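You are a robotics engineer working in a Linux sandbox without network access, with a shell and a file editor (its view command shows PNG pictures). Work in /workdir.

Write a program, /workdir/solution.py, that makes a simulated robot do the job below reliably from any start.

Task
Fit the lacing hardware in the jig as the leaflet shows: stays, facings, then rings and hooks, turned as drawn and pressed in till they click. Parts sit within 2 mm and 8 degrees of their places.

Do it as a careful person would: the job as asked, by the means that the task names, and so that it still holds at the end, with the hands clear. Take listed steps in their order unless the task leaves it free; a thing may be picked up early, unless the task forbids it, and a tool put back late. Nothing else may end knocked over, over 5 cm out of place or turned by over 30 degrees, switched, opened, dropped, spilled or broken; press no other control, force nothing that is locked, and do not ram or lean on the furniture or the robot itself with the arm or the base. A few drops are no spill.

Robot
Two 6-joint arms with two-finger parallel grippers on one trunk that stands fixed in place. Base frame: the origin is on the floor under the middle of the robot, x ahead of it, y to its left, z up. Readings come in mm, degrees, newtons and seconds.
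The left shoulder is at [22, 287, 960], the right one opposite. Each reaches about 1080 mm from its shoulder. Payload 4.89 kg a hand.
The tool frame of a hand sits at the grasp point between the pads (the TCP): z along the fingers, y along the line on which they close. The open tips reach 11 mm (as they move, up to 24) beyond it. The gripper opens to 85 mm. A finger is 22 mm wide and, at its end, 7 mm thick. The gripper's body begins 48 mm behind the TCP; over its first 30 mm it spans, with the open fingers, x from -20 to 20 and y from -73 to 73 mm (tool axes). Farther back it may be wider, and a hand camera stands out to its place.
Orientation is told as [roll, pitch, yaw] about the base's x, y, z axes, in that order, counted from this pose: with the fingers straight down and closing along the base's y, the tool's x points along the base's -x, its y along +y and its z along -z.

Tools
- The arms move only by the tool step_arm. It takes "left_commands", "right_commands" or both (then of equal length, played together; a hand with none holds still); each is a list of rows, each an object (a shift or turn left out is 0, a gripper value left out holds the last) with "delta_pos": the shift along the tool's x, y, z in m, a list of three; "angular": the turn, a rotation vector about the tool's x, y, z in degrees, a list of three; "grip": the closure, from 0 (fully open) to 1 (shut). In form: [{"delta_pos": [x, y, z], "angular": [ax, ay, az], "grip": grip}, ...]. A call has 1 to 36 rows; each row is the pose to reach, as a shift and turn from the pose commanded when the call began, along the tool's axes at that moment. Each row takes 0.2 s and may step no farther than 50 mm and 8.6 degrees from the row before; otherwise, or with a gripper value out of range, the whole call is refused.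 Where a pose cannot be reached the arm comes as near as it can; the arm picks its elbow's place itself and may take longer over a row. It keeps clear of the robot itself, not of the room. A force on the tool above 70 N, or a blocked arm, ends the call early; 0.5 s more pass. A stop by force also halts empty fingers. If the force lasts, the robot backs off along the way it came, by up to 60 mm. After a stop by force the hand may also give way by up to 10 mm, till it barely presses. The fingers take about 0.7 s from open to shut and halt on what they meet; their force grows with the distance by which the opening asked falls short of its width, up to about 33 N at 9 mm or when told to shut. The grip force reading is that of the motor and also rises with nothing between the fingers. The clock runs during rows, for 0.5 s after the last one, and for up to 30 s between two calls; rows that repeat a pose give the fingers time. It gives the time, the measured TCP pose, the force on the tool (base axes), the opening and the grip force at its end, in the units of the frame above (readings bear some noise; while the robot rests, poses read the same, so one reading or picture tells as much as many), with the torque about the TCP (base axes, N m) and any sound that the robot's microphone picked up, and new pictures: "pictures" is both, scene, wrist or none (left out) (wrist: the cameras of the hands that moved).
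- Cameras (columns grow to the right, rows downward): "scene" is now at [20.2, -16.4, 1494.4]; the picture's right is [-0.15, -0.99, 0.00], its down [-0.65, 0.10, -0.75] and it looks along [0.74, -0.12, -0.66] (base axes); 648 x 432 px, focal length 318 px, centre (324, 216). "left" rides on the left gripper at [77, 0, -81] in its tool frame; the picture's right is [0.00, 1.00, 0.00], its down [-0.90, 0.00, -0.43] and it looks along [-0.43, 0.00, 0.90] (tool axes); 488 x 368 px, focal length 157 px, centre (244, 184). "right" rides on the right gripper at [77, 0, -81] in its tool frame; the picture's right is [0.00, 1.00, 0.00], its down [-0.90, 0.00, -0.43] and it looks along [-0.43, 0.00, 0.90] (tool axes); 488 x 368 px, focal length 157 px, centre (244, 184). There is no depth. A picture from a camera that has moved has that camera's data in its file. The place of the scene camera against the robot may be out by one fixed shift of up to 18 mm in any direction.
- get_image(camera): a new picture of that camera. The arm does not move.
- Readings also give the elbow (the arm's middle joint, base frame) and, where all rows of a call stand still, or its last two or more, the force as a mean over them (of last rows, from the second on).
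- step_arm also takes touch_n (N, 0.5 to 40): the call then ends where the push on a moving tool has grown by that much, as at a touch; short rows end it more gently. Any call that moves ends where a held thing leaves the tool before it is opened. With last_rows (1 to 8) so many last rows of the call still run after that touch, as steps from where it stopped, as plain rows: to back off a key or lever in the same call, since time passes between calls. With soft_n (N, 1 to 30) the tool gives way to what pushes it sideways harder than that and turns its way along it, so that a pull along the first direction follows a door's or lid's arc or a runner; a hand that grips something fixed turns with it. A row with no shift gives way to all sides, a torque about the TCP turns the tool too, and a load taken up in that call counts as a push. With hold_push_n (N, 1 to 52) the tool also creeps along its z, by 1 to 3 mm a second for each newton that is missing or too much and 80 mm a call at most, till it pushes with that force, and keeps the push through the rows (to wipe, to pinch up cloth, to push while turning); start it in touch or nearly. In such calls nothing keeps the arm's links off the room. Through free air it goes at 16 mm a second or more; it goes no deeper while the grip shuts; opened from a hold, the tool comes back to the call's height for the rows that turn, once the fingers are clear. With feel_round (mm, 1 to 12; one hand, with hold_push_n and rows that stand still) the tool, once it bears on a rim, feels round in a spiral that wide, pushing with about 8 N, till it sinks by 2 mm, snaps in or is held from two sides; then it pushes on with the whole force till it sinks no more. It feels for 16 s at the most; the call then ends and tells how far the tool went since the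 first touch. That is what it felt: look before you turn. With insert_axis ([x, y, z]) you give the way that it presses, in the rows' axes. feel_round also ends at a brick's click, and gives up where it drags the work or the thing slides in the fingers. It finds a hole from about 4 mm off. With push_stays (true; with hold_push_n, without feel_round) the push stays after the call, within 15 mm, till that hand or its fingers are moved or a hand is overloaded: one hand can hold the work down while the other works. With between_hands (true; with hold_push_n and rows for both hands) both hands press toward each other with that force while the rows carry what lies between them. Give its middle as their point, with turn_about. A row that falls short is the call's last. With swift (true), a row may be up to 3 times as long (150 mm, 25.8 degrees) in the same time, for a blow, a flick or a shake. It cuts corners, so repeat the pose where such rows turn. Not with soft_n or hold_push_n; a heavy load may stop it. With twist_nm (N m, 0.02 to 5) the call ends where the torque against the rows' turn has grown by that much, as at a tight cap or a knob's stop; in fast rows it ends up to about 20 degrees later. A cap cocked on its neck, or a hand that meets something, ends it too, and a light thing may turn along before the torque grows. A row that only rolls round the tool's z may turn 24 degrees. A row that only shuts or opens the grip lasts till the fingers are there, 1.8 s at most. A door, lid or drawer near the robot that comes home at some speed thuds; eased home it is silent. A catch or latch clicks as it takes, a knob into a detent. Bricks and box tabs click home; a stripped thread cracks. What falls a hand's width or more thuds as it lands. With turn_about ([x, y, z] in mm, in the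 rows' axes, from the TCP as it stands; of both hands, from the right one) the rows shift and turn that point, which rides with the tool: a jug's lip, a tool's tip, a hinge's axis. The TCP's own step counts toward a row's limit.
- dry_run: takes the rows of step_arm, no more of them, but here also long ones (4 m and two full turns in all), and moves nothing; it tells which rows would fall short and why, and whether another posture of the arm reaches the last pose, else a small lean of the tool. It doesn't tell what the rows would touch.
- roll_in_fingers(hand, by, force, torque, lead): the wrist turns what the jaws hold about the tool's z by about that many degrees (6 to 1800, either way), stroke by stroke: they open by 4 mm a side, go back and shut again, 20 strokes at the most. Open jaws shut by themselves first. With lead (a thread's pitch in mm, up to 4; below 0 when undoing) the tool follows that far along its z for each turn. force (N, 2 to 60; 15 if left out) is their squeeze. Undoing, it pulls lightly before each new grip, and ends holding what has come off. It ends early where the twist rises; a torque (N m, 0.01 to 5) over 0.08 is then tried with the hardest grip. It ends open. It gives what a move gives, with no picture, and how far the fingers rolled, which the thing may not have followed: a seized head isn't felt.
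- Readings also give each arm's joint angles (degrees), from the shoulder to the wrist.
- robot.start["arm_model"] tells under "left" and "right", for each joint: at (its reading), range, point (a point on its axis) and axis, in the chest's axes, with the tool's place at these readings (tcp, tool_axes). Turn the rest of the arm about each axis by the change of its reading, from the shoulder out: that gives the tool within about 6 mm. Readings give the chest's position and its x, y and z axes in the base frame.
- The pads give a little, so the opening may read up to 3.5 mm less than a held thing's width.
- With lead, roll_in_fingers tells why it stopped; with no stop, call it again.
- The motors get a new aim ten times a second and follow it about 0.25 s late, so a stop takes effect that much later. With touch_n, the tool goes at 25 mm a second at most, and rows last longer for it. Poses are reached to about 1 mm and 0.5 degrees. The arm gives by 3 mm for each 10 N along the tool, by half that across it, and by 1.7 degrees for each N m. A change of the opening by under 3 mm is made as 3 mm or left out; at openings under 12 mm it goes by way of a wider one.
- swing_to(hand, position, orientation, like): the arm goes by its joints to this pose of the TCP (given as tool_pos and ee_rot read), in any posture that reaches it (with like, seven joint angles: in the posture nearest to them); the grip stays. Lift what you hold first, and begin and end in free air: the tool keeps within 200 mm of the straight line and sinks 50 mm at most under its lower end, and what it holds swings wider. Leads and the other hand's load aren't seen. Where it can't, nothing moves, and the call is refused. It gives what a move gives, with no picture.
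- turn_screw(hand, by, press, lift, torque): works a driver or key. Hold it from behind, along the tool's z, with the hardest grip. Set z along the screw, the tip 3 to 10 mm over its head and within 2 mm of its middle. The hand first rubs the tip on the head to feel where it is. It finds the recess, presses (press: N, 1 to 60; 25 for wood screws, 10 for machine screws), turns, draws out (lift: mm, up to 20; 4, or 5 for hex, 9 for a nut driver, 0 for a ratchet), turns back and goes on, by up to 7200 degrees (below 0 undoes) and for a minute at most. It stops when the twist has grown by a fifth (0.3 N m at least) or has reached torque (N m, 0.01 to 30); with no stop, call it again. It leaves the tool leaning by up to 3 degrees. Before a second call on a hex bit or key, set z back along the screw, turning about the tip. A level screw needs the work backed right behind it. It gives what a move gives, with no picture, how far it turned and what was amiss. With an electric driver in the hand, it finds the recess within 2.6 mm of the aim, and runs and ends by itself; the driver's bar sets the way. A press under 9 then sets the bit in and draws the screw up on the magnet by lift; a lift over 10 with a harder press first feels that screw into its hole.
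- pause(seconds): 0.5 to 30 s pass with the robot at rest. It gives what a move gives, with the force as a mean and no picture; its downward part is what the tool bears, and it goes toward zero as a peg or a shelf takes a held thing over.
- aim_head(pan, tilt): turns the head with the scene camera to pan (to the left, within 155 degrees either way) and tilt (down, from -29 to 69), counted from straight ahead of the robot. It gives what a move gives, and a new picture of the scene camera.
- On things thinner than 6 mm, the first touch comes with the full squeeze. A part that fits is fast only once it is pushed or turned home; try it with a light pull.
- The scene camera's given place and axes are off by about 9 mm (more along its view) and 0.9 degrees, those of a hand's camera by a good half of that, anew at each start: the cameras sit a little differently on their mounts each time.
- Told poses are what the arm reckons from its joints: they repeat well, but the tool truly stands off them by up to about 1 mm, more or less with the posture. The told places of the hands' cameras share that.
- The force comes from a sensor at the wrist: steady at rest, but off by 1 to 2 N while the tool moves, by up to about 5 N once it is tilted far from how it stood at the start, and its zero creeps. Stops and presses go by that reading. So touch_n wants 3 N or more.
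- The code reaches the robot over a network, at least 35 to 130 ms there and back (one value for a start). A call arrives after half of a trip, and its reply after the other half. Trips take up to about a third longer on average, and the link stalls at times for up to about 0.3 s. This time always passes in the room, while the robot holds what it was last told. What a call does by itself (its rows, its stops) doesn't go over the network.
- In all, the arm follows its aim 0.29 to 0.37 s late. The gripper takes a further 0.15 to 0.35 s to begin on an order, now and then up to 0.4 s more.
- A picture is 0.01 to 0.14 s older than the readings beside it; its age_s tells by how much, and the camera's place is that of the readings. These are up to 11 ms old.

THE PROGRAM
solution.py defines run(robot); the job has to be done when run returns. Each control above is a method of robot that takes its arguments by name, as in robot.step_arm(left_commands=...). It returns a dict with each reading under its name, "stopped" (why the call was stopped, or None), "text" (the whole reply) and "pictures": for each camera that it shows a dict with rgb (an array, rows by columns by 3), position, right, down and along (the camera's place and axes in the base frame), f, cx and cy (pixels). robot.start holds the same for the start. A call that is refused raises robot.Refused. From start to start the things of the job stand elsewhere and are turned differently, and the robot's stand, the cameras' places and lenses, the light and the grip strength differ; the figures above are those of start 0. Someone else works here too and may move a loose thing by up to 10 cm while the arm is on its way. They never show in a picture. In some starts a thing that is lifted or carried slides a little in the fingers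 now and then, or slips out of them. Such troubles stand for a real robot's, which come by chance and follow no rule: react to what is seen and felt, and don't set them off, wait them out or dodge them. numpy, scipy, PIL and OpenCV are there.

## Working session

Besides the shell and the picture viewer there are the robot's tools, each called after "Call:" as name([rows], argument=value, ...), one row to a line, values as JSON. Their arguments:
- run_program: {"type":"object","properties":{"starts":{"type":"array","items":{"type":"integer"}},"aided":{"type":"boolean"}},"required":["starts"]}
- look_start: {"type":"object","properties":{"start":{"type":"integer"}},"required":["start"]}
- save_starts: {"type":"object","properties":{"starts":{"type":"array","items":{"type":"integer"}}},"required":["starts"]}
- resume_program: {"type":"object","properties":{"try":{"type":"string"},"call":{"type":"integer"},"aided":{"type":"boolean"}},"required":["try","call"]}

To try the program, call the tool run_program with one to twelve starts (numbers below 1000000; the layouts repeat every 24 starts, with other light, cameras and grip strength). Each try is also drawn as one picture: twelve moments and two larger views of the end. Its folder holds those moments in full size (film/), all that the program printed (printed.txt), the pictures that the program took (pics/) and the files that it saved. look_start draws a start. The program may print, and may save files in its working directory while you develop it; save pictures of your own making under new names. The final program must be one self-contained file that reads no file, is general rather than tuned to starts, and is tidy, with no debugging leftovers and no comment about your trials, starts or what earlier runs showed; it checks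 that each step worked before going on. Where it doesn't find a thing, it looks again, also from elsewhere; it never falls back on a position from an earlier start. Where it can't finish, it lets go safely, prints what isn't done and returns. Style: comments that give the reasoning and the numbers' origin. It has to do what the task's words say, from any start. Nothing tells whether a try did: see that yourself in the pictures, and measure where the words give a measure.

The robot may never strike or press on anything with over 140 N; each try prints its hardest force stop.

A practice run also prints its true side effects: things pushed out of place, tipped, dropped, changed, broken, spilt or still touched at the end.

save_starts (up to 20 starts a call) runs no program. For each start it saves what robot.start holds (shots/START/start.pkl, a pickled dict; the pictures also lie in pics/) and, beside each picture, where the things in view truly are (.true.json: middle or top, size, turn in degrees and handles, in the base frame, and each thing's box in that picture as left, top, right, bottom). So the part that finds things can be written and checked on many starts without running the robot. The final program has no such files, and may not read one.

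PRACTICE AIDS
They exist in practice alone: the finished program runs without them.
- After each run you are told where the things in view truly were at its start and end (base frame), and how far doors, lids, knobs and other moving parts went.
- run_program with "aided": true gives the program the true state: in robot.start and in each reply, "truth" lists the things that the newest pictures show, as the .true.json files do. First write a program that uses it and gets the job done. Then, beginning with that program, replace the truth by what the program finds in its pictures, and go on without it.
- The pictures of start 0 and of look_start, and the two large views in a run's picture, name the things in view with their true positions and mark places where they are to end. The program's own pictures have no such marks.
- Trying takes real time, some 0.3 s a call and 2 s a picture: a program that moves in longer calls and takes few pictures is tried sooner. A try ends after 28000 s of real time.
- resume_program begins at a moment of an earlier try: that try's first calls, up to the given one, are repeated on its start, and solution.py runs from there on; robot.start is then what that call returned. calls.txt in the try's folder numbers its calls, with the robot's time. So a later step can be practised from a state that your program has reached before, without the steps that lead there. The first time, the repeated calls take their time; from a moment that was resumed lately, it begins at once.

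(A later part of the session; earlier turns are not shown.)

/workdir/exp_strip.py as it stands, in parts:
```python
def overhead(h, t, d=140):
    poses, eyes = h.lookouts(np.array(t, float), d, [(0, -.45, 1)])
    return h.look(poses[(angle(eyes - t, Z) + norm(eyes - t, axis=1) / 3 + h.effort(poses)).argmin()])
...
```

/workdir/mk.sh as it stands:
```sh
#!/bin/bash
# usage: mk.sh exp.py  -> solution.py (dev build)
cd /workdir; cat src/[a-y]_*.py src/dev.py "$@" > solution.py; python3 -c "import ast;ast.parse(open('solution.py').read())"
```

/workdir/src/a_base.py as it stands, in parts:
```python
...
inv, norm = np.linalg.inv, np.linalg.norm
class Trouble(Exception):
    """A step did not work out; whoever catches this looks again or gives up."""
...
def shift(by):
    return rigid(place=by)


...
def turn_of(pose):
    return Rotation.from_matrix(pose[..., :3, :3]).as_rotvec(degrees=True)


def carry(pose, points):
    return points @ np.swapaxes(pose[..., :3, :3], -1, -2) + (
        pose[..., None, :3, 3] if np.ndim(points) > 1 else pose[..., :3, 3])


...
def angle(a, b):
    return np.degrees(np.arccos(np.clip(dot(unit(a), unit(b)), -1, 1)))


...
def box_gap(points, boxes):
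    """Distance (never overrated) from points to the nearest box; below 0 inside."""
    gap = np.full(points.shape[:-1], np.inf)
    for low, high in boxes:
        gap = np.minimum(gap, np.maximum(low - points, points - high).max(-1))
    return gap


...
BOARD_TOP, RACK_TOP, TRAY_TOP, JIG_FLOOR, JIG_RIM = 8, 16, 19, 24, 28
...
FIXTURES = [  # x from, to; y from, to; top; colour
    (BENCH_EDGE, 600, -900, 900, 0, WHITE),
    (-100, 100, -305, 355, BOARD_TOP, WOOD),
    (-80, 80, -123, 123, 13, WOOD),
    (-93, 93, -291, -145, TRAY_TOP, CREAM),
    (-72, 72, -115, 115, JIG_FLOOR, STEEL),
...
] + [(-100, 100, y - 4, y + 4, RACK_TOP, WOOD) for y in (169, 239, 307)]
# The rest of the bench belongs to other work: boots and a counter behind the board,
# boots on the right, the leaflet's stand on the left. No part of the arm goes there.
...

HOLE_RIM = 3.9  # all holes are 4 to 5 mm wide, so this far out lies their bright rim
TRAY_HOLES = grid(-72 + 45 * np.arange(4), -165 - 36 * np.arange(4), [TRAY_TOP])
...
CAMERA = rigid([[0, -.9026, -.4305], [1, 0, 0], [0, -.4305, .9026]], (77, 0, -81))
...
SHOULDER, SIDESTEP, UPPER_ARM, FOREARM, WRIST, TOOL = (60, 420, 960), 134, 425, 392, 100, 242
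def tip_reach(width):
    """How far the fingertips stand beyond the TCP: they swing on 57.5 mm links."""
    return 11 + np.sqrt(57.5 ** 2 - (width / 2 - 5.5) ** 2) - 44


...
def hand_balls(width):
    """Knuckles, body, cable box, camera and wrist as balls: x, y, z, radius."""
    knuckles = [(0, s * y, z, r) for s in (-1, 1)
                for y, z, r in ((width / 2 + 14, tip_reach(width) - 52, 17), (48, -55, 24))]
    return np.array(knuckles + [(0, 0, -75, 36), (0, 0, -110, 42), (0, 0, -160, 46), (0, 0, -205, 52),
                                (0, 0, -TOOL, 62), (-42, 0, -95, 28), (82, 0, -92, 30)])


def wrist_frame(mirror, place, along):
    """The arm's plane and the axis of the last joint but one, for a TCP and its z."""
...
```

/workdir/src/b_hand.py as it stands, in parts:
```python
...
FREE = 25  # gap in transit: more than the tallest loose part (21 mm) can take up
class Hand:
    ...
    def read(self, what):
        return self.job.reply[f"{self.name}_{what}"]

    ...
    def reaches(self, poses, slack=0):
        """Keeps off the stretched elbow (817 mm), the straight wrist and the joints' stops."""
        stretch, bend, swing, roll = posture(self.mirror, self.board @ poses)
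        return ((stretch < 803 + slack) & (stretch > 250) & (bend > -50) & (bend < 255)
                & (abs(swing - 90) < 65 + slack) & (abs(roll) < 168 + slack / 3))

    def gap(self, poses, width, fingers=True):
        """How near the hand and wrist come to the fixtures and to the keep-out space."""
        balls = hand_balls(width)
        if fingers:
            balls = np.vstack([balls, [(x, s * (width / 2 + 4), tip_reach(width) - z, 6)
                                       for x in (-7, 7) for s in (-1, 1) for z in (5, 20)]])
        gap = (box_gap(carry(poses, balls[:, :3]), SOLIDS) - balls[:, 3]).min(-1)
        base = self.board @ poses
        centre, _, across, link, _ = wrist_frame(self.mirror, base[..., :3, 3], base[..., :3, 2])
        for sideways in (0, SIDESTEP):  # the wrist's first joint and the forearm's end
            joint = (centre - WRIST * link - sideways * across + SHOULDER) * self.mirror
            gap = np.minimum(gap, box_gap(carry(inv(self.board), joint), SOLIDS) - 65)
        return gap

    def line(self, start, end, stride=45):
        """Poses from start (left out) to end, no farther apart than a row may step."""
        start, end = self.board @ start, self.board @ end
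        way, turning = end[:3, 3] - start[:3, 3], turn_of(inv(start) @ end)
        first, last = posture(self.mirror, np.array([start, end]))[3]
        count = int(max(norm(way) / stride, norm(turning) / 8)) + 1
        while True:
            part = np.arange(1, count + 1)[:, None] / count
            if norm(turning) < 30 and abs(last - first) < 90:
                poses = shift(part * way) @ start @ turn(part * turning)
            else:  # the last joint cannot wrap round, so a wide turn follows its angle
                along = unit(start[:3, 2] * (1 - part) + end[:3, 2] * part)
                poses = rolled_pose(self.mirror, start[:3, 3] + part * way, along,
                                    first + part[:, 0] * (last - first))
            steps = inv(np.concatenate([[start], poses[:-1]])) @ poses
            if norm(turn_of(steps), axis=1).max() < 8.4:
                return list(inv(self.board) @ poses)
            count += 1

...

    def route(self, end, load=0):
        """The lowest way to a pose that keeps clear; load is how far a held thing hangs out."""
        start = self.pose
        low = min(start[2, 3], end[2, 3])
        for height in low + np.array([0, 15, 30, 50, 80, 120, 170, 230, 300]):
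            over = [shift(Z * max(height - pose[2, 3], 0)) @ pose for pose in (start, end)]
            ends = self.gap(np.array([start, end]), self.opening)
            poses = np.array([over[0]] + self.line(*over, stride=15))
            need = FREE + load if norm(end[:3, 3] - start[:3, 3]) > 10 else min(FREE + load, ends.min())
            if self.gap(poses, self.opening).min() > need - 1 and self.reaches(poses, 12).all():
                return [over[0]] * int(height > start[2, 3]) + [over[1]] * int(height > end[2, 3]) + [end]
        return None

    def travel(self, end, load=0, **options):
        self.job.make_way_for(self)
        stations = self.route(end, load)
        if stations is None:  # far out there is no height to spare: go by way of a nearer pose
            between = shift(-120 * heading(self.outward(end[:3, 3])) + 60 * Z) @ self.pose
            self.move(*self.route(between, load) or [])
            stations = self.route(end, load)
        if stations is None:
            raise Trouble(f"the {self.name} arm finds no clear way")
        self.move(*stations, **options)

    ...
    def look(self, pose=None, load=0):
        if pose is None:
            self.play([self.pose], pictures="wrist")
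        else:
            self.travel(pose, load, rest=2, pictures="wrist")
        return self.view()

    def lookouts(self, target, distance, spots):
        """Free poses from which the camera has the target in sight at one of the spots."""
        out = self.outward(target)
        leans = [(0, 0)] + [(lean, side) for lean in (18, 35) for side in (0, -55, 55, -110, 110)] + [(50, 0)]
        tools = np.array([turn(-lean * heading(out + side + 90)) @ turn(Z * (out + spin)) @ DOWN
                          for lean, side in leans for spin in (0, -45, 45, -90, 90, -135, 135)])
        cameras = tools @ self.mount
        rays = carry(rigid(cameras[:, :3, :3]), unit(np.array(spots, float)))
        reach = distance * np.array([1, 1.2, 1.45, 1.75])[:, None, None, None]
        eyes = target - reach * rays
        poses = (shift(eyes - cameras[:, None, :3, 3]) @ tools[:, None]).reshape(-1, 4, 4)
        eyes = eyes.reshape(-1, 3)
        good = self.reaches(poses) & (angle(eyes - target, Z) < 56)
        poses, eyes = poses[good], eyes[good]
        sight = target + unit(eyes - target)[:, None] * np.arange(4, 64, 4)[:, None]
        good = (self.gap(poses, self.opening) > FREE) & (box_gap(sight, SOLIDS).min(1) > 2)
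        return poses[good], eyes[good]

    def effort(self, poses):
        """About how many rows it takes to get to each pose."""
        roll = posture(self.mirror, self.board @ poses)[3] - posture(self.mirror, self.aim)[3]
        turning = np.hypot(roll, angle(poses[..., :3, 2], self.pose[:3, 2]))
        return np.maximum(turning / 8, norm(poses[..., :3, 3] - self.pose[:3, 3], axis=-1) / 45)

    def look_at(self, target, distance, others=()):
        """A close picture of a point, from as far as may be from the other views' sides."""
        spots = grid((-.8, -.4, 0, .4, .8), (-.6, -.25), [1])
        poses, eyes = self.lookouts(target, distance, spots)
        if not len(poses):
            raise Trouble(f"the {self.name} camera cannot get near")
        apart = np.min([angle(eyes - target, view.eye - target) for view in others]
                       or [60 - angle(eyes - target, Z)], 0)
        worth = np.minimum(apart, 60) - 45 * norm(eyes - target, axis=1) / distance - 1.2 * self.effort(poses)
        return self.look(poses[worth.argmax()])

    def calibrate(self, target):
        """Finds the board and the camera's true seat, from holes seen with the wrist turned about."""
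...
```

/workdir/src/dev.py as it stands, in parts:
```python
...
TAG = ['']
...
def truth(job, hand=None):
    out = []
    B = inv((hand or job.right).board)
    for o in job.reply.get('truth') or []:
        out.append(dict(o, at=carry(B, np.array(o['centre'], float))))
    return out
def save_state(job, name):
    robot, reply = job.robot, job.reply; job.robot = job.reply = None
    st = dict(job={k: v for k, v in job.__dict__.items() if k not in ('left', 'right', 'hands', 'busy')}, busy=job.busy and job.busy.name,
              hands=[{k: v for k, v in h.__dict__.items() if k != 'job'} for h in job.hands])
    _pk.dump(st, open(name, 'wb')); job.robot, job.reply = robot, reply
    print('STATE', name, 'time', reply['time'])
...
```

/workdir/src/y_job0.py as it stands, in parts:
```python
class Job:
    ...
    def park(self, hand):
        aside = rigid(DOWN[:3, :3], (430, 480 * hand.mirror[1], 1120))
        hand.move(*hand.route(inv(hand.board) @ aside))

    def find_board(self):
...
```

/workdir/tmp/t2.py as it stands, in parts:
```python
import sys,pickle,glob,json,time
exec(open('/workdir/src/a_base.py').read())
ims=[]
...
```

View /workdir/tmp/v.png

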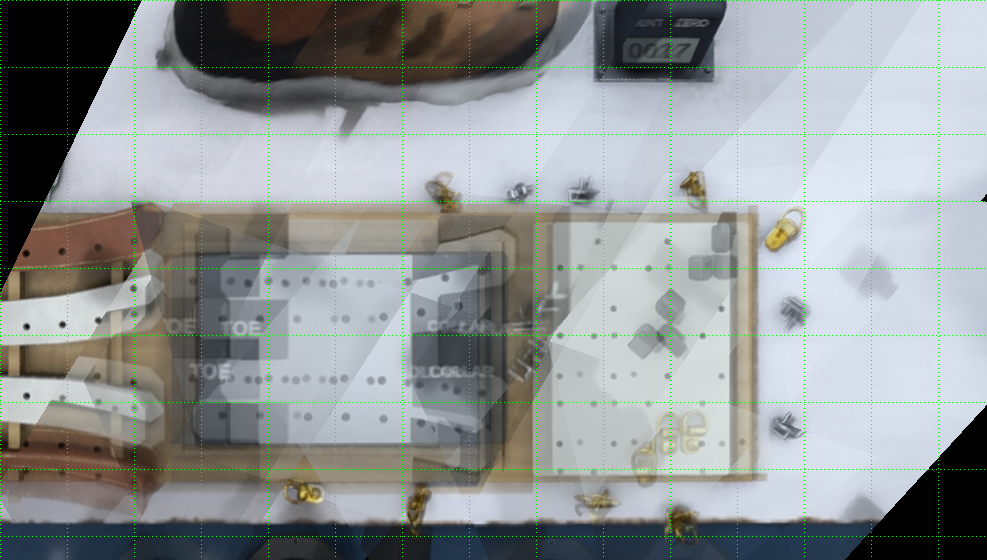

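```bash
cd /workdir; python3 - <<'E'
s=open('src/a_base.py').read()
a=s.index('# The rest of the bench'); b=s.index('HOLE_RIM =')
s=s[:a]+'''# The rest of the bench belongs to other work: a boot, a counter and machines behind the
# board, more boots on the right, the leaflet's stand on the left. The arms stay out of it.
OTHER_WORK = [(176, 600, -180, 150, 160), (196, 600, -900, 900, 75), (300, 600, -900, 900, 330),
              (-10, 600, -900, -520, 160), (-100, 600, 378, 900, 270)]
SOLIDS, KEEP_OUT = (np.array([[(b[0], b[2], -50), (b[1], b[3], b[4])] for b in boxes], float)
                    for boxes in (FIXTURES, OTHER_WORK))

'''+s[b:]
open('src/a_base.py','w').write(s)
s=open('src/b_hand.py').read()
a=s.index('    def gap('); b=s.index('    def line(')
s=s[:a]+'''    def spare(self, poses, width, margin=FREE, fingers=True):
        """By how much the hand and wrist miss the fixtures beyond a margin, and other work beyond 8 mm."""
        balls = hand_balls(width)
        if fingers:
            balls = np.vstack([balls, [(x, s * (width / 2 + 4), tip_reach(width) - z, 6)
                                       for x in (-7, 7) for s in (-1, 1) for z in (5, 20)]])
        base = self.board @ poses
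        centre, _, across, link, _ = wrist_frame(self.mirror, base[..., :3, 3], base[..., :3, 2])
        # Beyond the hand come the wrist's first joint and the forearm's end, each 65 mm in radius.
        joints = np.stack([centre - WRIST * link - aside * across for aside in (0, SIDESTEP)], -2)
        centres = np.concatenate([carry(poses, balls[:, :3]),
                                  carry(inv(self.board), (joints + SHOULDER) * self.mirror)], -2)
        gaps = np.minimum(box_gap(centres, SOLIDS) - margin, box_gap(centres, KEEP_OUT) - 8)
        return (gaps - np.r_[balls[:, 3], 65, 65]).min(-1)

'''+s[b:]
a=s.index('    def route('); b=s.index('    def travel(')
s=s[:a]+'''    def route(self, end, load=0):
        """The lowest way to a pose that keeps clear; load is how far a held thing hangs out."""
        start = self.pose
        for height in min(start[2, 3], end[2, 3]) + np.array([0, 15, 30, 50, 80, 120, 170, 230, 300]):
            over = [shift(Z * max(height - pose[2, 3], 0)) @ pose for pose in (start, end)]
            poses = np.array([over[0]] + self.line(*over, stride=15))
            if self.spare(poses, self.opening, FREE + load).min() > -2 and self.reaches(poses, 12).all():
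                return [over[0]] * int(height > start[2, 3]) + [over[1]] * int(height > end[2, 3]) + [end]
        return None

'''+s[b:]
s=s.replace("(self.gap(poses, self.opening) > FREE) & (box_gap(sight, SOLIDS).min(1) > 2)","(self.spare(poses, self.opening) > 0) & (box_gap(sight, SOLIDS).min(1) > 2)")
s=s.replace('''    def look_at(self''','''    def overhead(self, target, distance):
        """The handiest pose for a picture straight down on a point, and how awkward it is."""
        poses, eyes = self.lookouts(target, distance, [(0, -.45, 1)])
        costs = angle(eyes - target, Z) + norm(eyes - target, axis=1) / 3 + self.effort(poses)
        return (costs.min(), poses[costs.argmin()]) if len(poses) else (np.inf, None)

    def look_at(self''')
open('src/b_hand.py','w').write(s)
s=open('src/y_job0.py').read()
s+='''
    def look_down(self, target, distance=140):
        offers = [(*hand.overhead(np.array(target, float), distance), hand) for hand in self.hands]
        cost, pose, hand = min(offers, key=lambda offer: offer[0] + 10 * (offer[2] is not self.busy))
        if pose is None:
            raise Trouble("no camera can get above a place")
        return hand.look(pose)
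'''
open('src/y_job0.py','w').write(s)
E
cat >> src/dev.py <<'E'
def six(T): return np.r_[turn_of(T), T[:3, 3]]
def start_up(robot):
    job = Job(robot)
    job.find_board()
    job.park(job.left)
    TAG[0] = 'cal'
    job.right.calibrate(np.array([0, -150, TRAY_TOP + 5.]))
    job.left.board = job.right.board
    job.left.calibrate(np.array([0, 0, JIG_FLOOR + 2.]))
    for h in job.hands: print(h.name, six(h.board), six(inv(CAMERA) @ h.mount))
    save_state(job, 'cal.pkl')
    return job
E
cat > exp_collect.py <<'E'
def run(robot):
    job = start_up(robot)
    parts = {}
    TAG[0] = 'survey'
    for i, y in enumerate((135, 0, -134, -268, -400)):
        for x in (-85, 10, 110)[::1 if i % 2 else -1]:
            job.look_down((x, y, 30), 120)
            for o in truth(job):
                if 'lace ring' in o['name'] or 'hook' in o['name']:
                    if all(norm(o['at'] - p['at']) > 5 for p in parts.values()): parts[len(parts)] = o
    _pk.dump(parts, open('parts.pkl', 'wb'))
    for k, o in sorted(parts.items(), key=lambda a: a[1]['at'][1]):
        if o['tilt'] == 0 and 'ring' in o['name'] and k % 2: continue
        h = job.left if o['at'][1] + h.board[1, 3] > 0 else job.right if k >= 0 else None
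        TAG[0] = f'part{k}'; vs = []
        for i in range(3):
            try: vs.append(h.look_at(o['at'], 65, vs))
            except Trouble as e: print(e); break
    print(len(parts), 'parts', job.reply['time'])
E
sed -i "s/h = job.left if o\['at'\]\[1\] + h.board\[1, 3\] > 0 else job.right if k >= 0 else None/h = job.left if o['at'][1] + job.left.board[1, 3] > 0 else job.right/" exp_collect.py; ./mk.sh exp_collect.py
```

```text
(no output)
```

Call:
run_program(starts=[0,1,2,4,5,6,7,9,10,11], aided=true)

```text
start 0: the program ran to its end; ended at 223 s after 74 calls; force stops 0; side effects: none; picture: runs/011_start0/film.png
truly, at the start (base frame, mm): white backing stay middle [698.0, 121.0, 777.0], turned -90.0 degrees; leather facing middle [649.0, 121.0, 777.0], turned -90.0 degrees; white backing stay middle [766.0, 121.0, 777.0], turned 90.0 degrees; leather facing middle [815.0, 121.0, 777.0], turned 90.0 degrees; brass lace ring middle [634.0, -164.0, 768.0], turned -49.0 degrees; brass lace ring middle [621.0, -444.0, 765.0], turned 170.0 degrees; brass lace ring middle [834.0, -171.0, 768.0], turned 78.0 degrees; brass lace ring middle [712.0, -321.0, 778.0], turned -90.0 degrees; brass lace ring middle [695.0, -455.0, 768.0], turned -80.0 degrees; brass lace ring middle [840.0, -394.0, 767.0], turned 97.0 degrees; silver speed hook middle [626.0, -364.0, 767.0], turned 152.0 degrees; silver speed hook middle [625.0, -322.0, 767.0], turned 174.0 degrees; silver speed hook middle [751.0, -393.0, 779.0], turned -90.0 degrees; silver speed hook middle [848.0, -335.0, 769.0], turned -47.0 degrees; silver speed hook middle [632.0, -55.0, 774.0], turned 96.0 degrees; black locking hook middle [688.0, -255.0, 775.0], turned 26.0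 degrees
truly, at the end (base frame, mm): white backing stay middle [698.0, 121.0, 777.0], turned -90.0 degrees; leather facing middle [649.0, 121.0, 777.0], turned -90.0 degrees; white backing stay middle [766.0, 121.0, 777.0], turned 90.0 degrees; leather facing middle [815.0, 121.0, 777.0], turned 90.0 degrees; brass lace ring middle [634.0, -164.0, 768.0], turned -49.0 degrees; brass lace ring middle [764.0, -425.0, 768.0], turned -25.0 degrees; brass lace ring middle [845.0, -272.0, 765.0], turned 27.0 degrees; brass lace ring middle [834.0, -171.0, 768.0], turned 78.0 degrees; brass lace ring middle [712.0, -321.0, 778.0], turned -90.0 degrees; brass lace ring middle [695.0, -455.0, 768.0], turned -80.0 degrees; brass lace ring middle [840.0, -394.0, 767.0], turned 97.0 degrees; silver speed hook middle [827.0, -95.0, 774.0], turned -95.0 degrees; silver speed hook middle [751.0, -393.0, 779.0], turned -90.0 degrees; silver speed hook middle [848.0, -335.0, 769.0], turned -47.0 degrees; silver speed hook middle [632.0, -55.0, 774.0], turned 96.0 degrees; black locking hook middle [802.0, -420.0, 775.0], turned 178.0 degrees
left [   0.07   -0.01    0.01  732.46 -119.43  759.87] [-0.09  0.44 -0.23 -2.34  2.78 -8.06]
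right [  -0.03   -0.05   -0.05  732.53 -119.45  759.85] [-0.3  -0.2  -0.21 -1.44 -5.44  1.27]
STATE cal.pkl time 49.2
15 parts 223.4

start 1: the program ran to its end; ended at 229 s after 78 calls; force stops 0; side effects: none; picture: runs/011_start1/film.png
truly, at the start (base frame, mm): white backing stay middle [798.0, 271.0, 777.0], turned -90.0 degrees; leather facing middle [749.0, 271.0, 777.0], turned -90.0 degrees; white backing stay middle [866.0, 271.0, 777.0], turned 90.0 degrees; leather facing middle [915.0, 271.0, 777.0], turned 90.0 degrees; brass lace ring middle [869.0, -114.0, 778.0], turned -177.0 degrees; brass lace ring middle [812.0, -268.0, 776.0], turned 32.0 degrees; brass lace ring middle [767.0, -243.0, 778.0], turned -90.0 degrees; brass lace ring middle [812.0, -135.0, 778.0], turned -90.0 degrees; brass lace ring middle [711.0, 14.0, 765.0], turned 111.0 degrees; brass lace ring middle [950.0, -237.0, 765.0], turned -10.0 degrees; brass lace ring middle [955.0, -191.0, 765.0], turned -54.0 degrees; silver speed hook middle [721.0, -69.0, 766.0], turned -47.0 degrees; silver speed hook middle [712.0, -255.0, 768.0], turned -159.0 degrees; silver speed hook middle [920.0, -288.0, 769.0], turned -85.0 degrees; silver speed hook middle [735.0, -312.0, 766.0], turned -84.0 degrees; black locking hook middle [710.0, 61.0, 768.0], turned 178.0 degrees
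truly, at the end (base frame, mm): white backing stay middle [798.0, 271.0, 777.0], turned -90.0 degrees; leather facing middle [749.0, 271.0, 777.0], turned -90.0 degrees; white backing stay middle [866.0, 271.0, 777.0], turned 90.0 degrees; leather facing middle [915.0, 271.0, 777.0], turned 90.0 degrees; brass lace ring middle [711.0, 14.0, 765.0], turned 111.0 degrees; black locking hook middle [710.0, 61.0, 768.0], turned 178.0 degrees; setting jig middle [832.0, 30.0, 778.0], turned -90.0 degrees; hardware kit board middle [832.0, 55.0, 769.0], turned -90.0 degrees; pen middle [1010.0, 240.0, 765.0], turned -10.0 degrees; boot upper middle [1069.0, 19.0, 827.0], turned -86.0 degrees; boot tongue middle [1064.0, 17.0, 868.0], turned to -0.0 degrees (shut 0.0, open 75.0)
truly, parts that move: zero key slides from 0 (shut) to 6 (open) mm: -0 at the start, -0 to -0 on the way, -0 at the end; count key slides from 0 (shut) to 6 (open) mm: -0 at the start, -0 to -0 on the way, -0 at the end; boot tongue turns from 0 (shut) to 75 (open) degrees: -0 at the start, -0 to -0 on the way, -0 at the end
left [ -0.01   0.01  -0.05 831.64  29.65 760.28] [-0.07  0.22  0.35  3.39  6.55  5.83]
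right [ -0.04  -0.06   0.08 831.81  29.82 759.82] [-0.25 -0.03  0.11 -1.62  1.41  5.79]
STATE cal.pkl time 50.1
16 parts 229.0

start 2: the program ran to its end; ended at 187 s after 69 calls; force stops 0; side effects: none; picture: runs/011_start2/film.png
truly, at the start (base frame, mm): white backing stay middle [648.0, 321.0, 777.0], turned -90.0 degrees; leather facing middle [599.0, 321.0, 777.0], turned -90.0 degrees; white backing stay middle [716.0, 321.0, 777.0], turned 90.0 degrees; leather facing middle [765.0, 321.0, 777.0], turned 90.0 degrees; brass lace ring middle [561.0, -100.0, 768.0], turned -57.0 degrees; brass lace ring middle [621.0, -236.0, 765.0], turned 54.0 degrees; brass lace ring middle [617.0, -157.0, 778.0], turned -90.0 degrees; brass lace ring middle [617.0, -193.0, 778.0], turned -90.0 degrees; brass lace ring middle [662.0, -85.0, 778.0], turned -90.0 degrees; brass lace ring middle [697.0, -243.0, 765.0], turned 97.0 degrees; brass lace ring middle [662.0, -157.0, 778.0], turned -90.0 degrees; brass lace ring middle [662.0, -193.0, 778.0], turned -90.0 degrees; silver speed hook middle [700.0, -121.0, 779.0], turned -90.0 degrees; silver speed hook middle [570.0, -161.0, 766.0], turned 83.0 degrees; silver speed hook middle [766.0, -57.0, 774.0], turned -99.0 degrees; black locking hook middle [577.0, -236.0, 767.0], turned 88.0 degrees
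truly, at the end (base frame, mm): white backing stay middle [648.0, 321.0, 777.0], turned -90.0 degrees; leather facing middle [599.0, 321.0, 777.0], turned -90.0 degrees; white backing stay middle [716.0, 321.0, 777.0], turned 90.0 degrees; leather facing middle [765.0, 321.0, 777.0], turned 90.0 degrees; brass lace ring middle [561.0, -100.0, 768.0], turned -57.0 degrees; brass lace ring middle [617.0, -157.0, 778.0], turned -90.0 degrees; brass lace ring middle [617.0, -193.0, 778.0], turned -90.0 degrees; brass lace ring middle [662.0, -85.0, 778.0], turned -90.0 degrees; brass lace ring middle [662.0, -157.0, 778.0], turned -90.0 degrees; brass lace ring middle [662.0, -193.0, 778.0], turned -90.0 degrees; silver speed hook middle [791.0, 65.0, 770.0], turned -126.0 degrees; silver speed hook middle [793.0, 19.0, 769.0], turned -25.0 degrees; black locking hook middle [577.0, -236.0, 767.0], turned 88.0 degrees; setting jig middle [682.0, 80.0, 778.0], turned -90.0 degrees; hardware kit board middle [682.0, 105.0, 769.0], turned -90.0 degrees; boot upper middle [919.0, 69.0, 827.0], turned -86.0 degrees
left [ -0.02  -0.     0.07 682.46  80.73 760.55] [-0.71  0.03  0.05 -2.57 -0.59 -6.41]
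right [  0.    -0.03   0.12 681.86  79.77 759.7 ] [ 0.43 -0.19  0.07  3.51  0.45  6.22]
STATE cal.pkl time 48.5
14 parts 186.6

start 4: the program ran to its end; ended at 197 s after 71 calls; force stops 0; side effects: none; picture: runs/011_start4/film.png
truly, at the start (base frame, mm): white backing stay middle [698.0, 221.0, 777.0], turned -90.0 degrees; leather facing middle [649.0, 221.0, 777.0], turned -90.0 degrees; white backing stay middle [766.0, 221.0, 777.0], turned 90.0 degrees; leather facing middle [815.0, 221.0, 777.0], turned 90.0 degrees; brass lace ring middle [851.0, -278.0, 768.0], turned 133.0 degrees; brass lace ring middle [619.0, -59.0, 765.0], turned -58.0 degrees; brass lace ring middle [667.0, -293.0, 778.0], turned -90.0 degrees; brass lace ring middle [712.0, -185.0, 778.0], turned -90.0 degrees; brass lace ring middle [607.0, -217.0, 765.0], turned 101.0 degrees; brass lace ring middle [819.0, -326.0, 768.0], turned 7.0 degrees; silver speed hook middle [750.0, -185.0, 779.0], turned -90.0 degrees; silver speed hook middle [607.0, -292.0, 766.0], turned -128.0 degrees; silver speed hook middle [688.0, -330.0, 768.0], turned -93.0 degrees; silver speed hook middle [638.0, -155.0, 774.0], turned 68.0 degrees; black locking hook middle [604.0, -13.0, 767.0], turned 109.0 degrees; black locking hook middle [768.0, -337.0, 768.0], turned -61.0 degrees
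truly, at the end (base frame, mm): white backing stay middle [698.0, 221.0, 777.0], turned -90.0 degrees; leather facing middle [649.0, 221.0, 777.0], turned -90.0 degrees; white backing stay middle [766.0, 221.0, 777.0], turned 90.0 degrees; leather facing middle [815.0, 221.0, 777.0], turned 90.0 degrees; brass lace ring middle [851.0, -278.0, 768.0], turned 133.0 degrees; brass lace ring middle [619.0, -59.0, 765.0], turned -58.0 degrees; brass lace ring middle [847.0, -161.0, 765.0], turned 92.0 degrees; brass lace ring middle [712.0, -185.0, 778.0], turned -90.0 degrees; brass lace ring middle [855.0, -86.0, 765.0], turned -23.0 degrees; brass lace ring middle [819.0, -326.0, 768.0], turned 7.0 degrees; silver speed hook middle [750.0, -185.0, 779.0], turned -90.0 degrees; silver speed hook middle [746.0, -343.0, 767.0], turned -112.0 degrees; silver speed hook middle [688.0, -330.0, 768.0], turned -93.0 degrees; silver speed hook middle [638.0, -155.0, 774.0], turned 68.0 degrees; silver speed hook middle [860.0, -182.0, 766.0], turned -21.0 degrees; black locking hook middle [604.0, -13.0, 767.0], turned 109.0 degrees
left [  0.03  -0.03  -0.12 731.86 -20.38 760.32] [  0.19   0.07   0.12   0.48  -1.05 -11.09]
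right [  0.02  -0.02  -0.03 732.61 -19.77 760.91] [-0.3   0.25 -0.26 -3.48  0.77 -3.37]
STATE cal.pkl time 49.7
14 parts 197.1

start 5: the program ran to its end; ended at 239 s after 80 calls; force stops 0; side effects: none; picture: runs/011_start5/film.png
truly, at the start (base frame, mm): white backing stay middle [698.0, 171.0, 777.0], turned -90.0 degrees; leather facing middle [649.0, 171.0, 777.0], turned -90.0 degrees; white backing stay middle [766.0, 171.0, 777.0], turned 90.0 degrees; leather facing middle [815.0, 171.0, 777.0], turned 90.0 degrees; brass lace ring middle [625.0, -70.0, 765.0], turned -41.0 degrees; brass lace ring middle [618.0, -369.0, 765.0], turned -164.0 degrees; brass lace ring middle [608.0, -230.0, 768.0], turned -4.0 degrees; brass lace ring middle [667.0, -343.0, 778.0], turned -90.0 degrees; brass lace ring middle [620.0, -282.0, 764.0], turned 10.0 degrees; brass lace ring middle [661.0, -406.0, 768.0], turned -87.0 degrees; silver speed hook middle [796.0, -235.0, 779.0], turned -90.0 degrees; black locking hook middle [622.0, -139.0, 767.0], turned -159.0 degrees; black locking hook middle [744.0, -385.0, 769.0], turned -164.0 degrees; setting jig middle [732.0, -70.0, 778.0], turned -90.0 degrees; hardware kit board middle [732.0, -45.0, 769.0], turned -90.0 degrees
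truly, at the end (base frame, mm): white backing stay middle [698.0, 171.0, 777.0], turned -90.0 degrees; leather facing middle [649.0, 171.0, 777.0], turned -90.0 degrees; white backing stay middle [766.0, 171.0, 777.0], turned 90.0 degrees; leather facing middle [815.0, 171.0, 777.0], turned 90.0 degrees; brass lace ring middle [625.0, -70.0, 765.0], turned -41.0 degrees; brass lace ring middle [608.0, -230.0, 768.0], turned -4.0 degrees; brass lace ring middle [848.0, -152.0, 765.0], turned -70.0 degrees; brass lace ring middle [852.0, -311.0, 765.0], turned -91.0 degrees; silver speed hook middle [855.0, -66.0, 766.0], turned 54.0 degrees; silver speed hook middle [854.0, -202.0, 767.0], turned 53.0 degrees; silver speed hook middle [749.0, -208.0, 774.0], turned 37.0 degrees; silver speed hook middle [796.0, -235.0, 779.0], turned -90.0 degrees; silver speed hook middle [863.0, -254.0, 766.0], turned -31.0 degrees; black locking hook middle [622.0, -139.0, 767.0], turned -159.0 degrees; black locking hook middle [744.0, -385.0, 769.0], turned -164.0 degrees; setting jig middle [732.0, -70.0, 778.0], turned -90.0 degrees
truly, parts that move: count key slides from 0 (shut) to 6 (open) mm: -0 at the start, -0 to -0 on the way, -0 at the end; zero key slides from 0 (shut) to 6 (open) mm: -0 at the start, -0 to -0 on the way, -0 at the end; boot tongue turns from 0 (shut) to 75 (open) degrees: -0 at the start, -0 to -0 on the way, -0 at the end
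left [ -0.02  -0.01  -0.05 732.16 -69.73 760.11] [-0.02  0.04 -0.43  1.49  1.52  6.41]
right [  0.02  -0.01  -0.09 732.11 -70.04 759.95] [-0.09  0.01  0.21  1.43  1.42  4.19]
STATE cal.pkl time 50.2
16 parts 239.1

start 6: the program ran to its end; ended at 207 s after 72 calls; force stops 0; side effects: none; picture: runs/011_start6/film.png
truly, at the start (base frame, mm): white backing stay middle [748.0, 321.0, 777.0], turned -90.0 degrees; leather facing middle [699.0, 321.0, 777.0], turned -90.0 degrees; white backing stay middle [816.0, 321.0, 777.0], turned 90.0 degrees; leather facing middle [865.0, 321.0, 777.0], turned 90.0 degrees; brass lace ring middle [717.0, -85.0, 778.0], turned -90.0 degrees; brass lace ring middle [675.0, -178.0, 767.0], turned -70.0 degrees; brass lace ring middle [671.0, 94.0, 765.0], turned -1.0 degrees; brass lace ring middle [767.0, -244.0, 764.0], turned 168.0 degrees; brass lace ring middle [888.0, -215.0, 767.0], turned 52.0 degrees; brass lace ring middle [833.0, -239.0, 769.0], turned -76.0 degrees; brass lace ring middle [658.0, -35.0, 765.0], turned 174.0 degrees; brass lace ring middle [762.0, -193.0, 778.0], turned -90.0 degrees; silver speed hook middle [676.0, -113.0, 770.0], turned -102.0 degrees; silver speed hook middle [755.0, -121.0, 779.0], turned 83.0 degrees; hardware kit board middle [782.0, 105.0, 769.0], turned -90.0 degrees; setting jig middle [782.0, 80.0, 778.0], turned -90.0 degrees
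truly, at the end (base frame, mm): white backing stay middle [748.0, 321.0, 777.0], turned -90.0 degrees; leather facing middle [699.0, 321.0, 777.0], turned -90.0 degrees; white backing stay middle [816.0, 321.0, 777.0], turned 90.0 degrees; leather facing middle [865.0, 321.0, 777.0], turned 90.0 degrees; brass lace ring middle [671.0, 94.0, 765.0], turned -1.0 degrees; setting jig middle [782.0, 80.0, 778.0], turned -90.0 degrees; hardware kit board middle [782.0, 105.0, 769.0], turned -90.0 degrees; pen middle [960.0, 290.0, 765.0], turned -10.0 degrees; boot upper middle [1019.0, 69.0, 827.0], turned -86.0 degrees; boot tongue middle [1014.0, 67.0, 868.0], turned to -0.0 degrees (shut 0.0, open 75.0)
truly, parts that move: zero key slides from 0 (shut) to 6 (open) mm: -0 at the start, -0 to -0 on the way, -0 at the end; boot tongue turns from 0 (shut) to 75 (open) degrees: -0 at the start, -0 to -0 on the way, -0 at the end; count key slides from 0 (shut) to 6 (open) mm: -0 at the start, -0 to -0 on the way, -0 at the end
left [  0.    -0.03  -0.09 781.95  79.79 760.35] [-0.34 -0.01 -0.21 -1.49 -1.8   7.41]
right [  0.02   0.05  -0.08 781.69  80.33 759.41] [ 0.34  0.3  -0.4   0.73  0.93  2.43]
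STATE cal.pkl time 48.1
14 parts 207.4

start 7: the program ran to its end; ended at 195 s after 67 calls; force stops 0; side effects: none; picture: runs/011_start7/film.png
truly, at the start (base frame, mm): white backing stay middle [698.0, 221.0, 777.0], turned -90.0 degrees; leather facing middle [649.0, 221.0, 777.0], turned -90.0 degrees; white backing stay middle [766.0, 221.0, 777.0], turned 90.0 degrees; leather facing middle [815.0, 221.0, 777.0], turned 90.0 degrees; brass lace ring middle [612.0, -242.0, 768.0], turned 7.0 degrees; brass lace ring middle [624.0, -86.0, 765.0], turned -128.0 degrees; brass lace ring middle [667.0, -257.0, 778.0], turned -90.0 degrees; brass lace ring middle [667.0, -293.0, 778.0], turned -90.0 degrees; brass lace ring middle [712.0, -185.0, 778.0], turned -90.0 degrees; brass lace ring middle [712.0, -257.0, 778.0], turned -90.0 degrees; brass lace ring middle [712.0, -293.0, 778.0], turned -90.0 degrees; silver speed hook middle [622.0, -315.0, 769.0], turned 156.0 degrees; black locking hook middle [635.0, -31.0, 775.0], turned 77.0 degrees; black locking hook middle [690.0, -334.0, 770.0], turned -99.0 degrees; setting jig middle [732.0, -20.0, 778.0], turned -90.0 degrees; hardware kit board middle [732.0, 5.0, 769.0], turned -90.0 degrees
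truly, at the end (base frame, mm): white backing stay middle [698.0, 221.0, 777.0], turned -90.0 degrees; leather facing middle [649.0, 221.0, 777.0], turned -90.0 degrees; white backing stay middle [766.0, 221.0, 777.0], turned 90.0 degrees; leather facing middle [815.0, 221.0, 777.0], turned 90.0 degrees; brass lace ring middle [624.0, -86.0, 765.0], turned -128.0 degrees; brass lace ring middle [667.0, -257.0, 778.0], turned -90.0 degrees; brass lace ring middle [667.0, -293.0, 778.0], turned -90.0 degrees; brass lace ring middle [712.0, -185.0, 778.0], turned -90.0 degrees; brass lace ring middle [850.0, -25.0, 765.0], turned 30.0 degrees; brass lace ring middle [712.0, -257.0, 778.0], turned -90.0 degrees; silver speed hook middle [842.0, -196.0, 766.0], turned 44.0 degrees; silver speed hook middle [843.0, -140.0, 766.0], turned -180.0 degrees; silver speed hook middle [846.0, 31.0, 766.0], turned -123.0 degrees; setting jig middle [732.0, -20.0, 778.0], turned -90.0 degrees; hardware kit board middle [732.0, 5.0, 769.0], turned -90.0 degrees; boot upper middle [969.0, -31.0, 827.0], turned -86.0 degrees
truly, parts that move: count key slides from 0 (shut) to 6 (open) mm: -0 at the start, -0 to -0 on the way, -0 at the end; zero key slides from 0 (shut) to 6 (open) mm: -0 at the start, -0 to -0 on the way, -0 at the end; boot tongue turns from 0 (shut) to 75 (open) degrees: -0 at the start, -0 to -0 on the way, -0 at the end
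left [  0.06   0.01  -0.07 732.09 -19.93 759.65] [ 0.   -0.51  0.04  0.34 -0.62 -0.13]
right [  0.04  -0.     0.02 731.86 -19.98 759.89] [ 0.02  0.4  -0.1   2.57  0.35 -6.76]
STATE cal.pkl time 48.9
14 parts 195.3

start 9: the program ran to its end; ended at 213 s after 68 calls; force stops 0; side effects: none; picture: runs/011_start9/film.png
truly, at the start (base frame, mm): white backing stay middle [798.0, 121.0, 777.0], turned -90.0 degrees; leather facing middle [749.0, 121.0, 777.0], turned -90.0 degrees; white backing stay middle [866.0, 121.0, 777.0], turned 90.0 degrees; leather facing middle [915.0, 121.0, 777.0], turned 90.0 degrees; brass lace ring middle [741.0, -434.0, 764.0], turned 83.0 degrees; brass lace ring middle [767.0, -393.0, 778.0], turned -90.0 degrees; brass lace ring middle [713.0, -204.0, 769.0], turned 142.0 degrees; brass lace ring middle [871.0, -260.0, 773.0], turned 109.0 degrees; brass lace ring middle [812.0, -357.0, 778.0], turned -90.0 degrees; brass lace ring middle [877.0, -443.0, 768.0], turned -130.0 degrees; silver speed hook middle [719.0, -184.0, 768.0], turned -89.0 degrees; silver speed hook middle [718.0, -362.0, 767.0], turned -92.0 degrees; silver speed hook middle [839.0, -442.0, 767.0], turned -73.0 degrees; silver speed hook middle [799.0, -441.0, 767.0], turned -66.0 degrees; black locking hook middle [710.0, -298.0, 767.0], turned 13.0 degrees; setting jig middle [832.0, -120.0, 778.0], turned -90.0 degrees
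truly, at the end (base frame, mm): white backing stay middle [798.0, 121.0, 777.0], turned -90.0 degrees; leather facing middle [749.0, 121.0, 777.0], turned -90.0 degrees; white backing stay middle [866.0, 121.0, 777.0], turned 90.0 degrees; leather facing middle [915.0, 121.0, 777.0], turned 90.0 degrees; brass lace ring middle [741.0, -434.0, 764.0], turned 83.0 degrees; brass lace ring middle [951.0, -42.0, 765.0], turned 24.0 degrees; brass lace ring middle [937.0, -202.0, 767.0], turned 46.0 degrees; brass lace ring middle [767.0, -393.0, 778.0], turned -90.0 degrees; brass lace ring middle [713.0, -204.0, 769.0], turned 142.0 degrees; brass lace ring middle [871.0, -260.0, 773.0], turned 109.0 degrees; brass lace ring middle [812.0, -357.0, 778.0], turned -90.0 degrees; silver speed hook middle [719.0, -184.0, 768.0], turned -89.0 degrees; silver speed hook middle [718.0, -362.0, 767.0], turned -92.0 degrees; silver speed hook middle [946.0, -284.0, 766.0], turned 129.0 degrees; black locking hook middle [710.0, -298.0, 767.0], turned 13.0 degrees; pen middle [1010.0, 90.0, 765.0], turned -10.0 degrees
left [  -0.02    0.      0.14  832.01 -120.26  759.78] [-0.07  0.38 -0.03  4.92  1.1  -6.27]
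right [  -0.     -0.07    0.14  832.46 -120.37  760.12] [-0.    0.07  0.22 -3.55 -5.32 -8.36]
STATE cal.pkl time 51.9
14 parts 212.9

start 10: the program ran to its end; ended at 202 s after 71 calls; force stops 0; side effects: none; picture: runs/011_start10/film.png
truly, at the start (base frame, mm): white backing stay middle [648.0, 171.0, 777.0], turned -90.0 degrees; leather facing middle [599.0, 171.0, 777.0], turned -90.0 degrees; white backing stay middle [716.0, 171.0, 777.0], turned 90.0 degrees; leather facing middle [765.0, 171.0, 777.0], turned 90.0 degrees; brass lace ring middle [582.0, -34.0, 768.0], turned -64.0 degrees; brass lace ring middle [562.0, -282.0, 765.0], turned 98.0 degrees; brass lace ring middle [579.0, -396.0, 765.0], turned -170.0 degrees; brass lace ring middle [615.0, -347.0, 778.0], turned -122.0 degrees; brass lace ring middle [811.0, -242.0, 768.0], turned -11.0 degrees; brass lace ring middle [662.0, -307.0, 778.0], turned -90.0 degrees; silver speed hook middle [572.0, -318.0, 769.0], turned 63.0 degrees; silver speed hook middle [636.0, -388.0, 766.0], turned 110.0 degrees; silver speed hook middle [582.0, -133.0, 774.0], turned 104.0 degrees; silver speed hook middle [573.0, -222.0, 770.0], turned 137.0 degrees; black locking hook middle [700.0, -270.0, 780.0], turned -27.0 degrees; setting jig middle [682.0, -70.0, 778.0], turned -90.0 degrees
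truly, at the end (base frame, mm): white backing stay middle [648.0, 171.0, 777.0], turned -90.0 degrees; leather facing middle [599.0, 171.0, 777.0], turned -90.0 degrees; white backing stay middle [716.0, 171.0, 777.0], turned 90.0 degrees; leather facing middle [765.0, 171.0, 777.0], turned 90.0 degrees; brass lace ring middle [582.0, -34.0, 768.0], turned -64.0 degrees; brass lace ring middle [807.0, -113.0, 765.0], turned -22.0 degrees; brass lace ring middle [615.0, -347.0, 778.0], turned -122.0 degrees; brass lace ring middle [811.0, -242.0, 768.0], turned -11.0 degrees; brass lace ring middle [662.0, -307.0, 778.0], turned -90.0 degrees; brass lace ring middle [790.0, -321.0, 767.0], turned 83.0 degrees; silver speed hook middle [636.0, -388.0, 766.0], turned 110.0 degrees; silver speed hook middle [665.0, -385.0, 769.0], turned 176.0 degrees; silver speed hook middle [582.0, -133.0, 774.0], turned 104.0 degrees; silver speed hook middle [738.0, -393.0, 766.0], turned -175.0 degrees; black locking hook middle [700.0, -270.0, 780.0], turned -27.0 degrees; black locking hook middle [793.0, -293.0, 768.0], turned -65.0 degrees
left [ -0.03  -0.01  -0.17 681.45 -70.45 760.11] [ -0.07   0.5   -0.26   0.97   1.54 -12.97]
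right [ -0.01  -0.     0.05 681.6  -69.72 760.13] [ 0.3  -0.26  0.23  0.36  1.72 -2.89]
STATE cal.pkl time 49.0
13 parts 202.2

start 11: the program ran to its end; ended at 225 s after 75 calls; force stops 0; side effects: none; picture: runs/011_start11/film.png
truly, at the start (base frame, mm): white backing stay middle [698.0, 271.0, 777.0], turned -90.0 degrees; leather facing middle [649.0, 271.0, 777.0], turned -90.0 degrees; white backing stay middle [766.0, 271.0, 777.0], turned 90.0 degrees; leather facing middle [815.0, 271.0, 777.0], turned 90.0 degrees; brass lace ring middle [609.0, 41.0, 768.0], turned -159.0 degrees; brass lace ring middle [861.0, -271.0, 768.0], turned -175.0 degrees; brass lace ring middle [656.0, -297.0, 768.0], turned 171.0 degrees; brass lace ring middle [633.0, -19.0, 768.0], turned -47.0 degrees; brass lace ring middle [617.0, -99.0, 765.0], turned -127.0 degrees; brass lace ring middle [624.0, -172.0, 767.0], turned -74.0 degrees; silver speed hook middle [659.0, -103.0, 775.0], turned -71.0 degrees; silver speed hook middle [795.0, -135.0, 779.0], turned -90.0 degrees; silver speed hook middle [795.0, -171.0, 779.0], turned -90.0 degrees; black locking hook middle [761.0, -304.0, 767.0], turned -157.0 degrees; black locking hook middle [844.0, -213.0, 768.0], turned 39.0 degrees; setting jig middle [732.0, 30.0, 778.0], turned -90.0 degrees
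truly, at the end (base frame, mm): white backing stay middle [698.0, 271.0, 777.0], turned -90.0 degrees; leather facing middle [649.0, 271.0, 777.0], turned -90.0 degrees; white backing stay middle [766.0, 271.0, 777.0], turned 90.0 degrees; leather facing middle [815.0, 271.0, 777.0], turned 90.0 degrees; brass lace ring middle [609.0, 41.0, 768.0], turned -159.0 degrees; brass lace ring middle [633.0, -19.0, 768.0], turned -47.0 degrees; brass lace ring middle [617.0, -99.0, 765.0], turned -127.0 degrees; brass lace ring middle [624.0, -172.0, 767.0], turned -74.0 degrees; hardware kit board middle [732.0, 55.0, 769.0], turned -90.0 degrees; setting jig middle [732.0, 30.0, 778.0], turned -90.0 degrees; boot upper middle [969.0, 19.0, 827.0], turned -86.0 degrees; pen middle [910.0, 240.0, 765.0], turned -10.0 degrees
truly, parts that move: zero key slides from 0 (shut) to 6 (open) mm: -0 at the start, -0 to -0 on the way, -0 at the end
left [ -0.02  -0.03  -0.11 731.95  29.76 759.71] [-0.34 -0.76  0.25  2.67 -3.96 -2.88]
right [  0.02   0.07  -0.19 732.19  30.18 761.15] [-0.4  -0.47  0.58 -0.75 -4.72 14.01]
STATE cal.pkl time 49.3
14 parts 224.8
```

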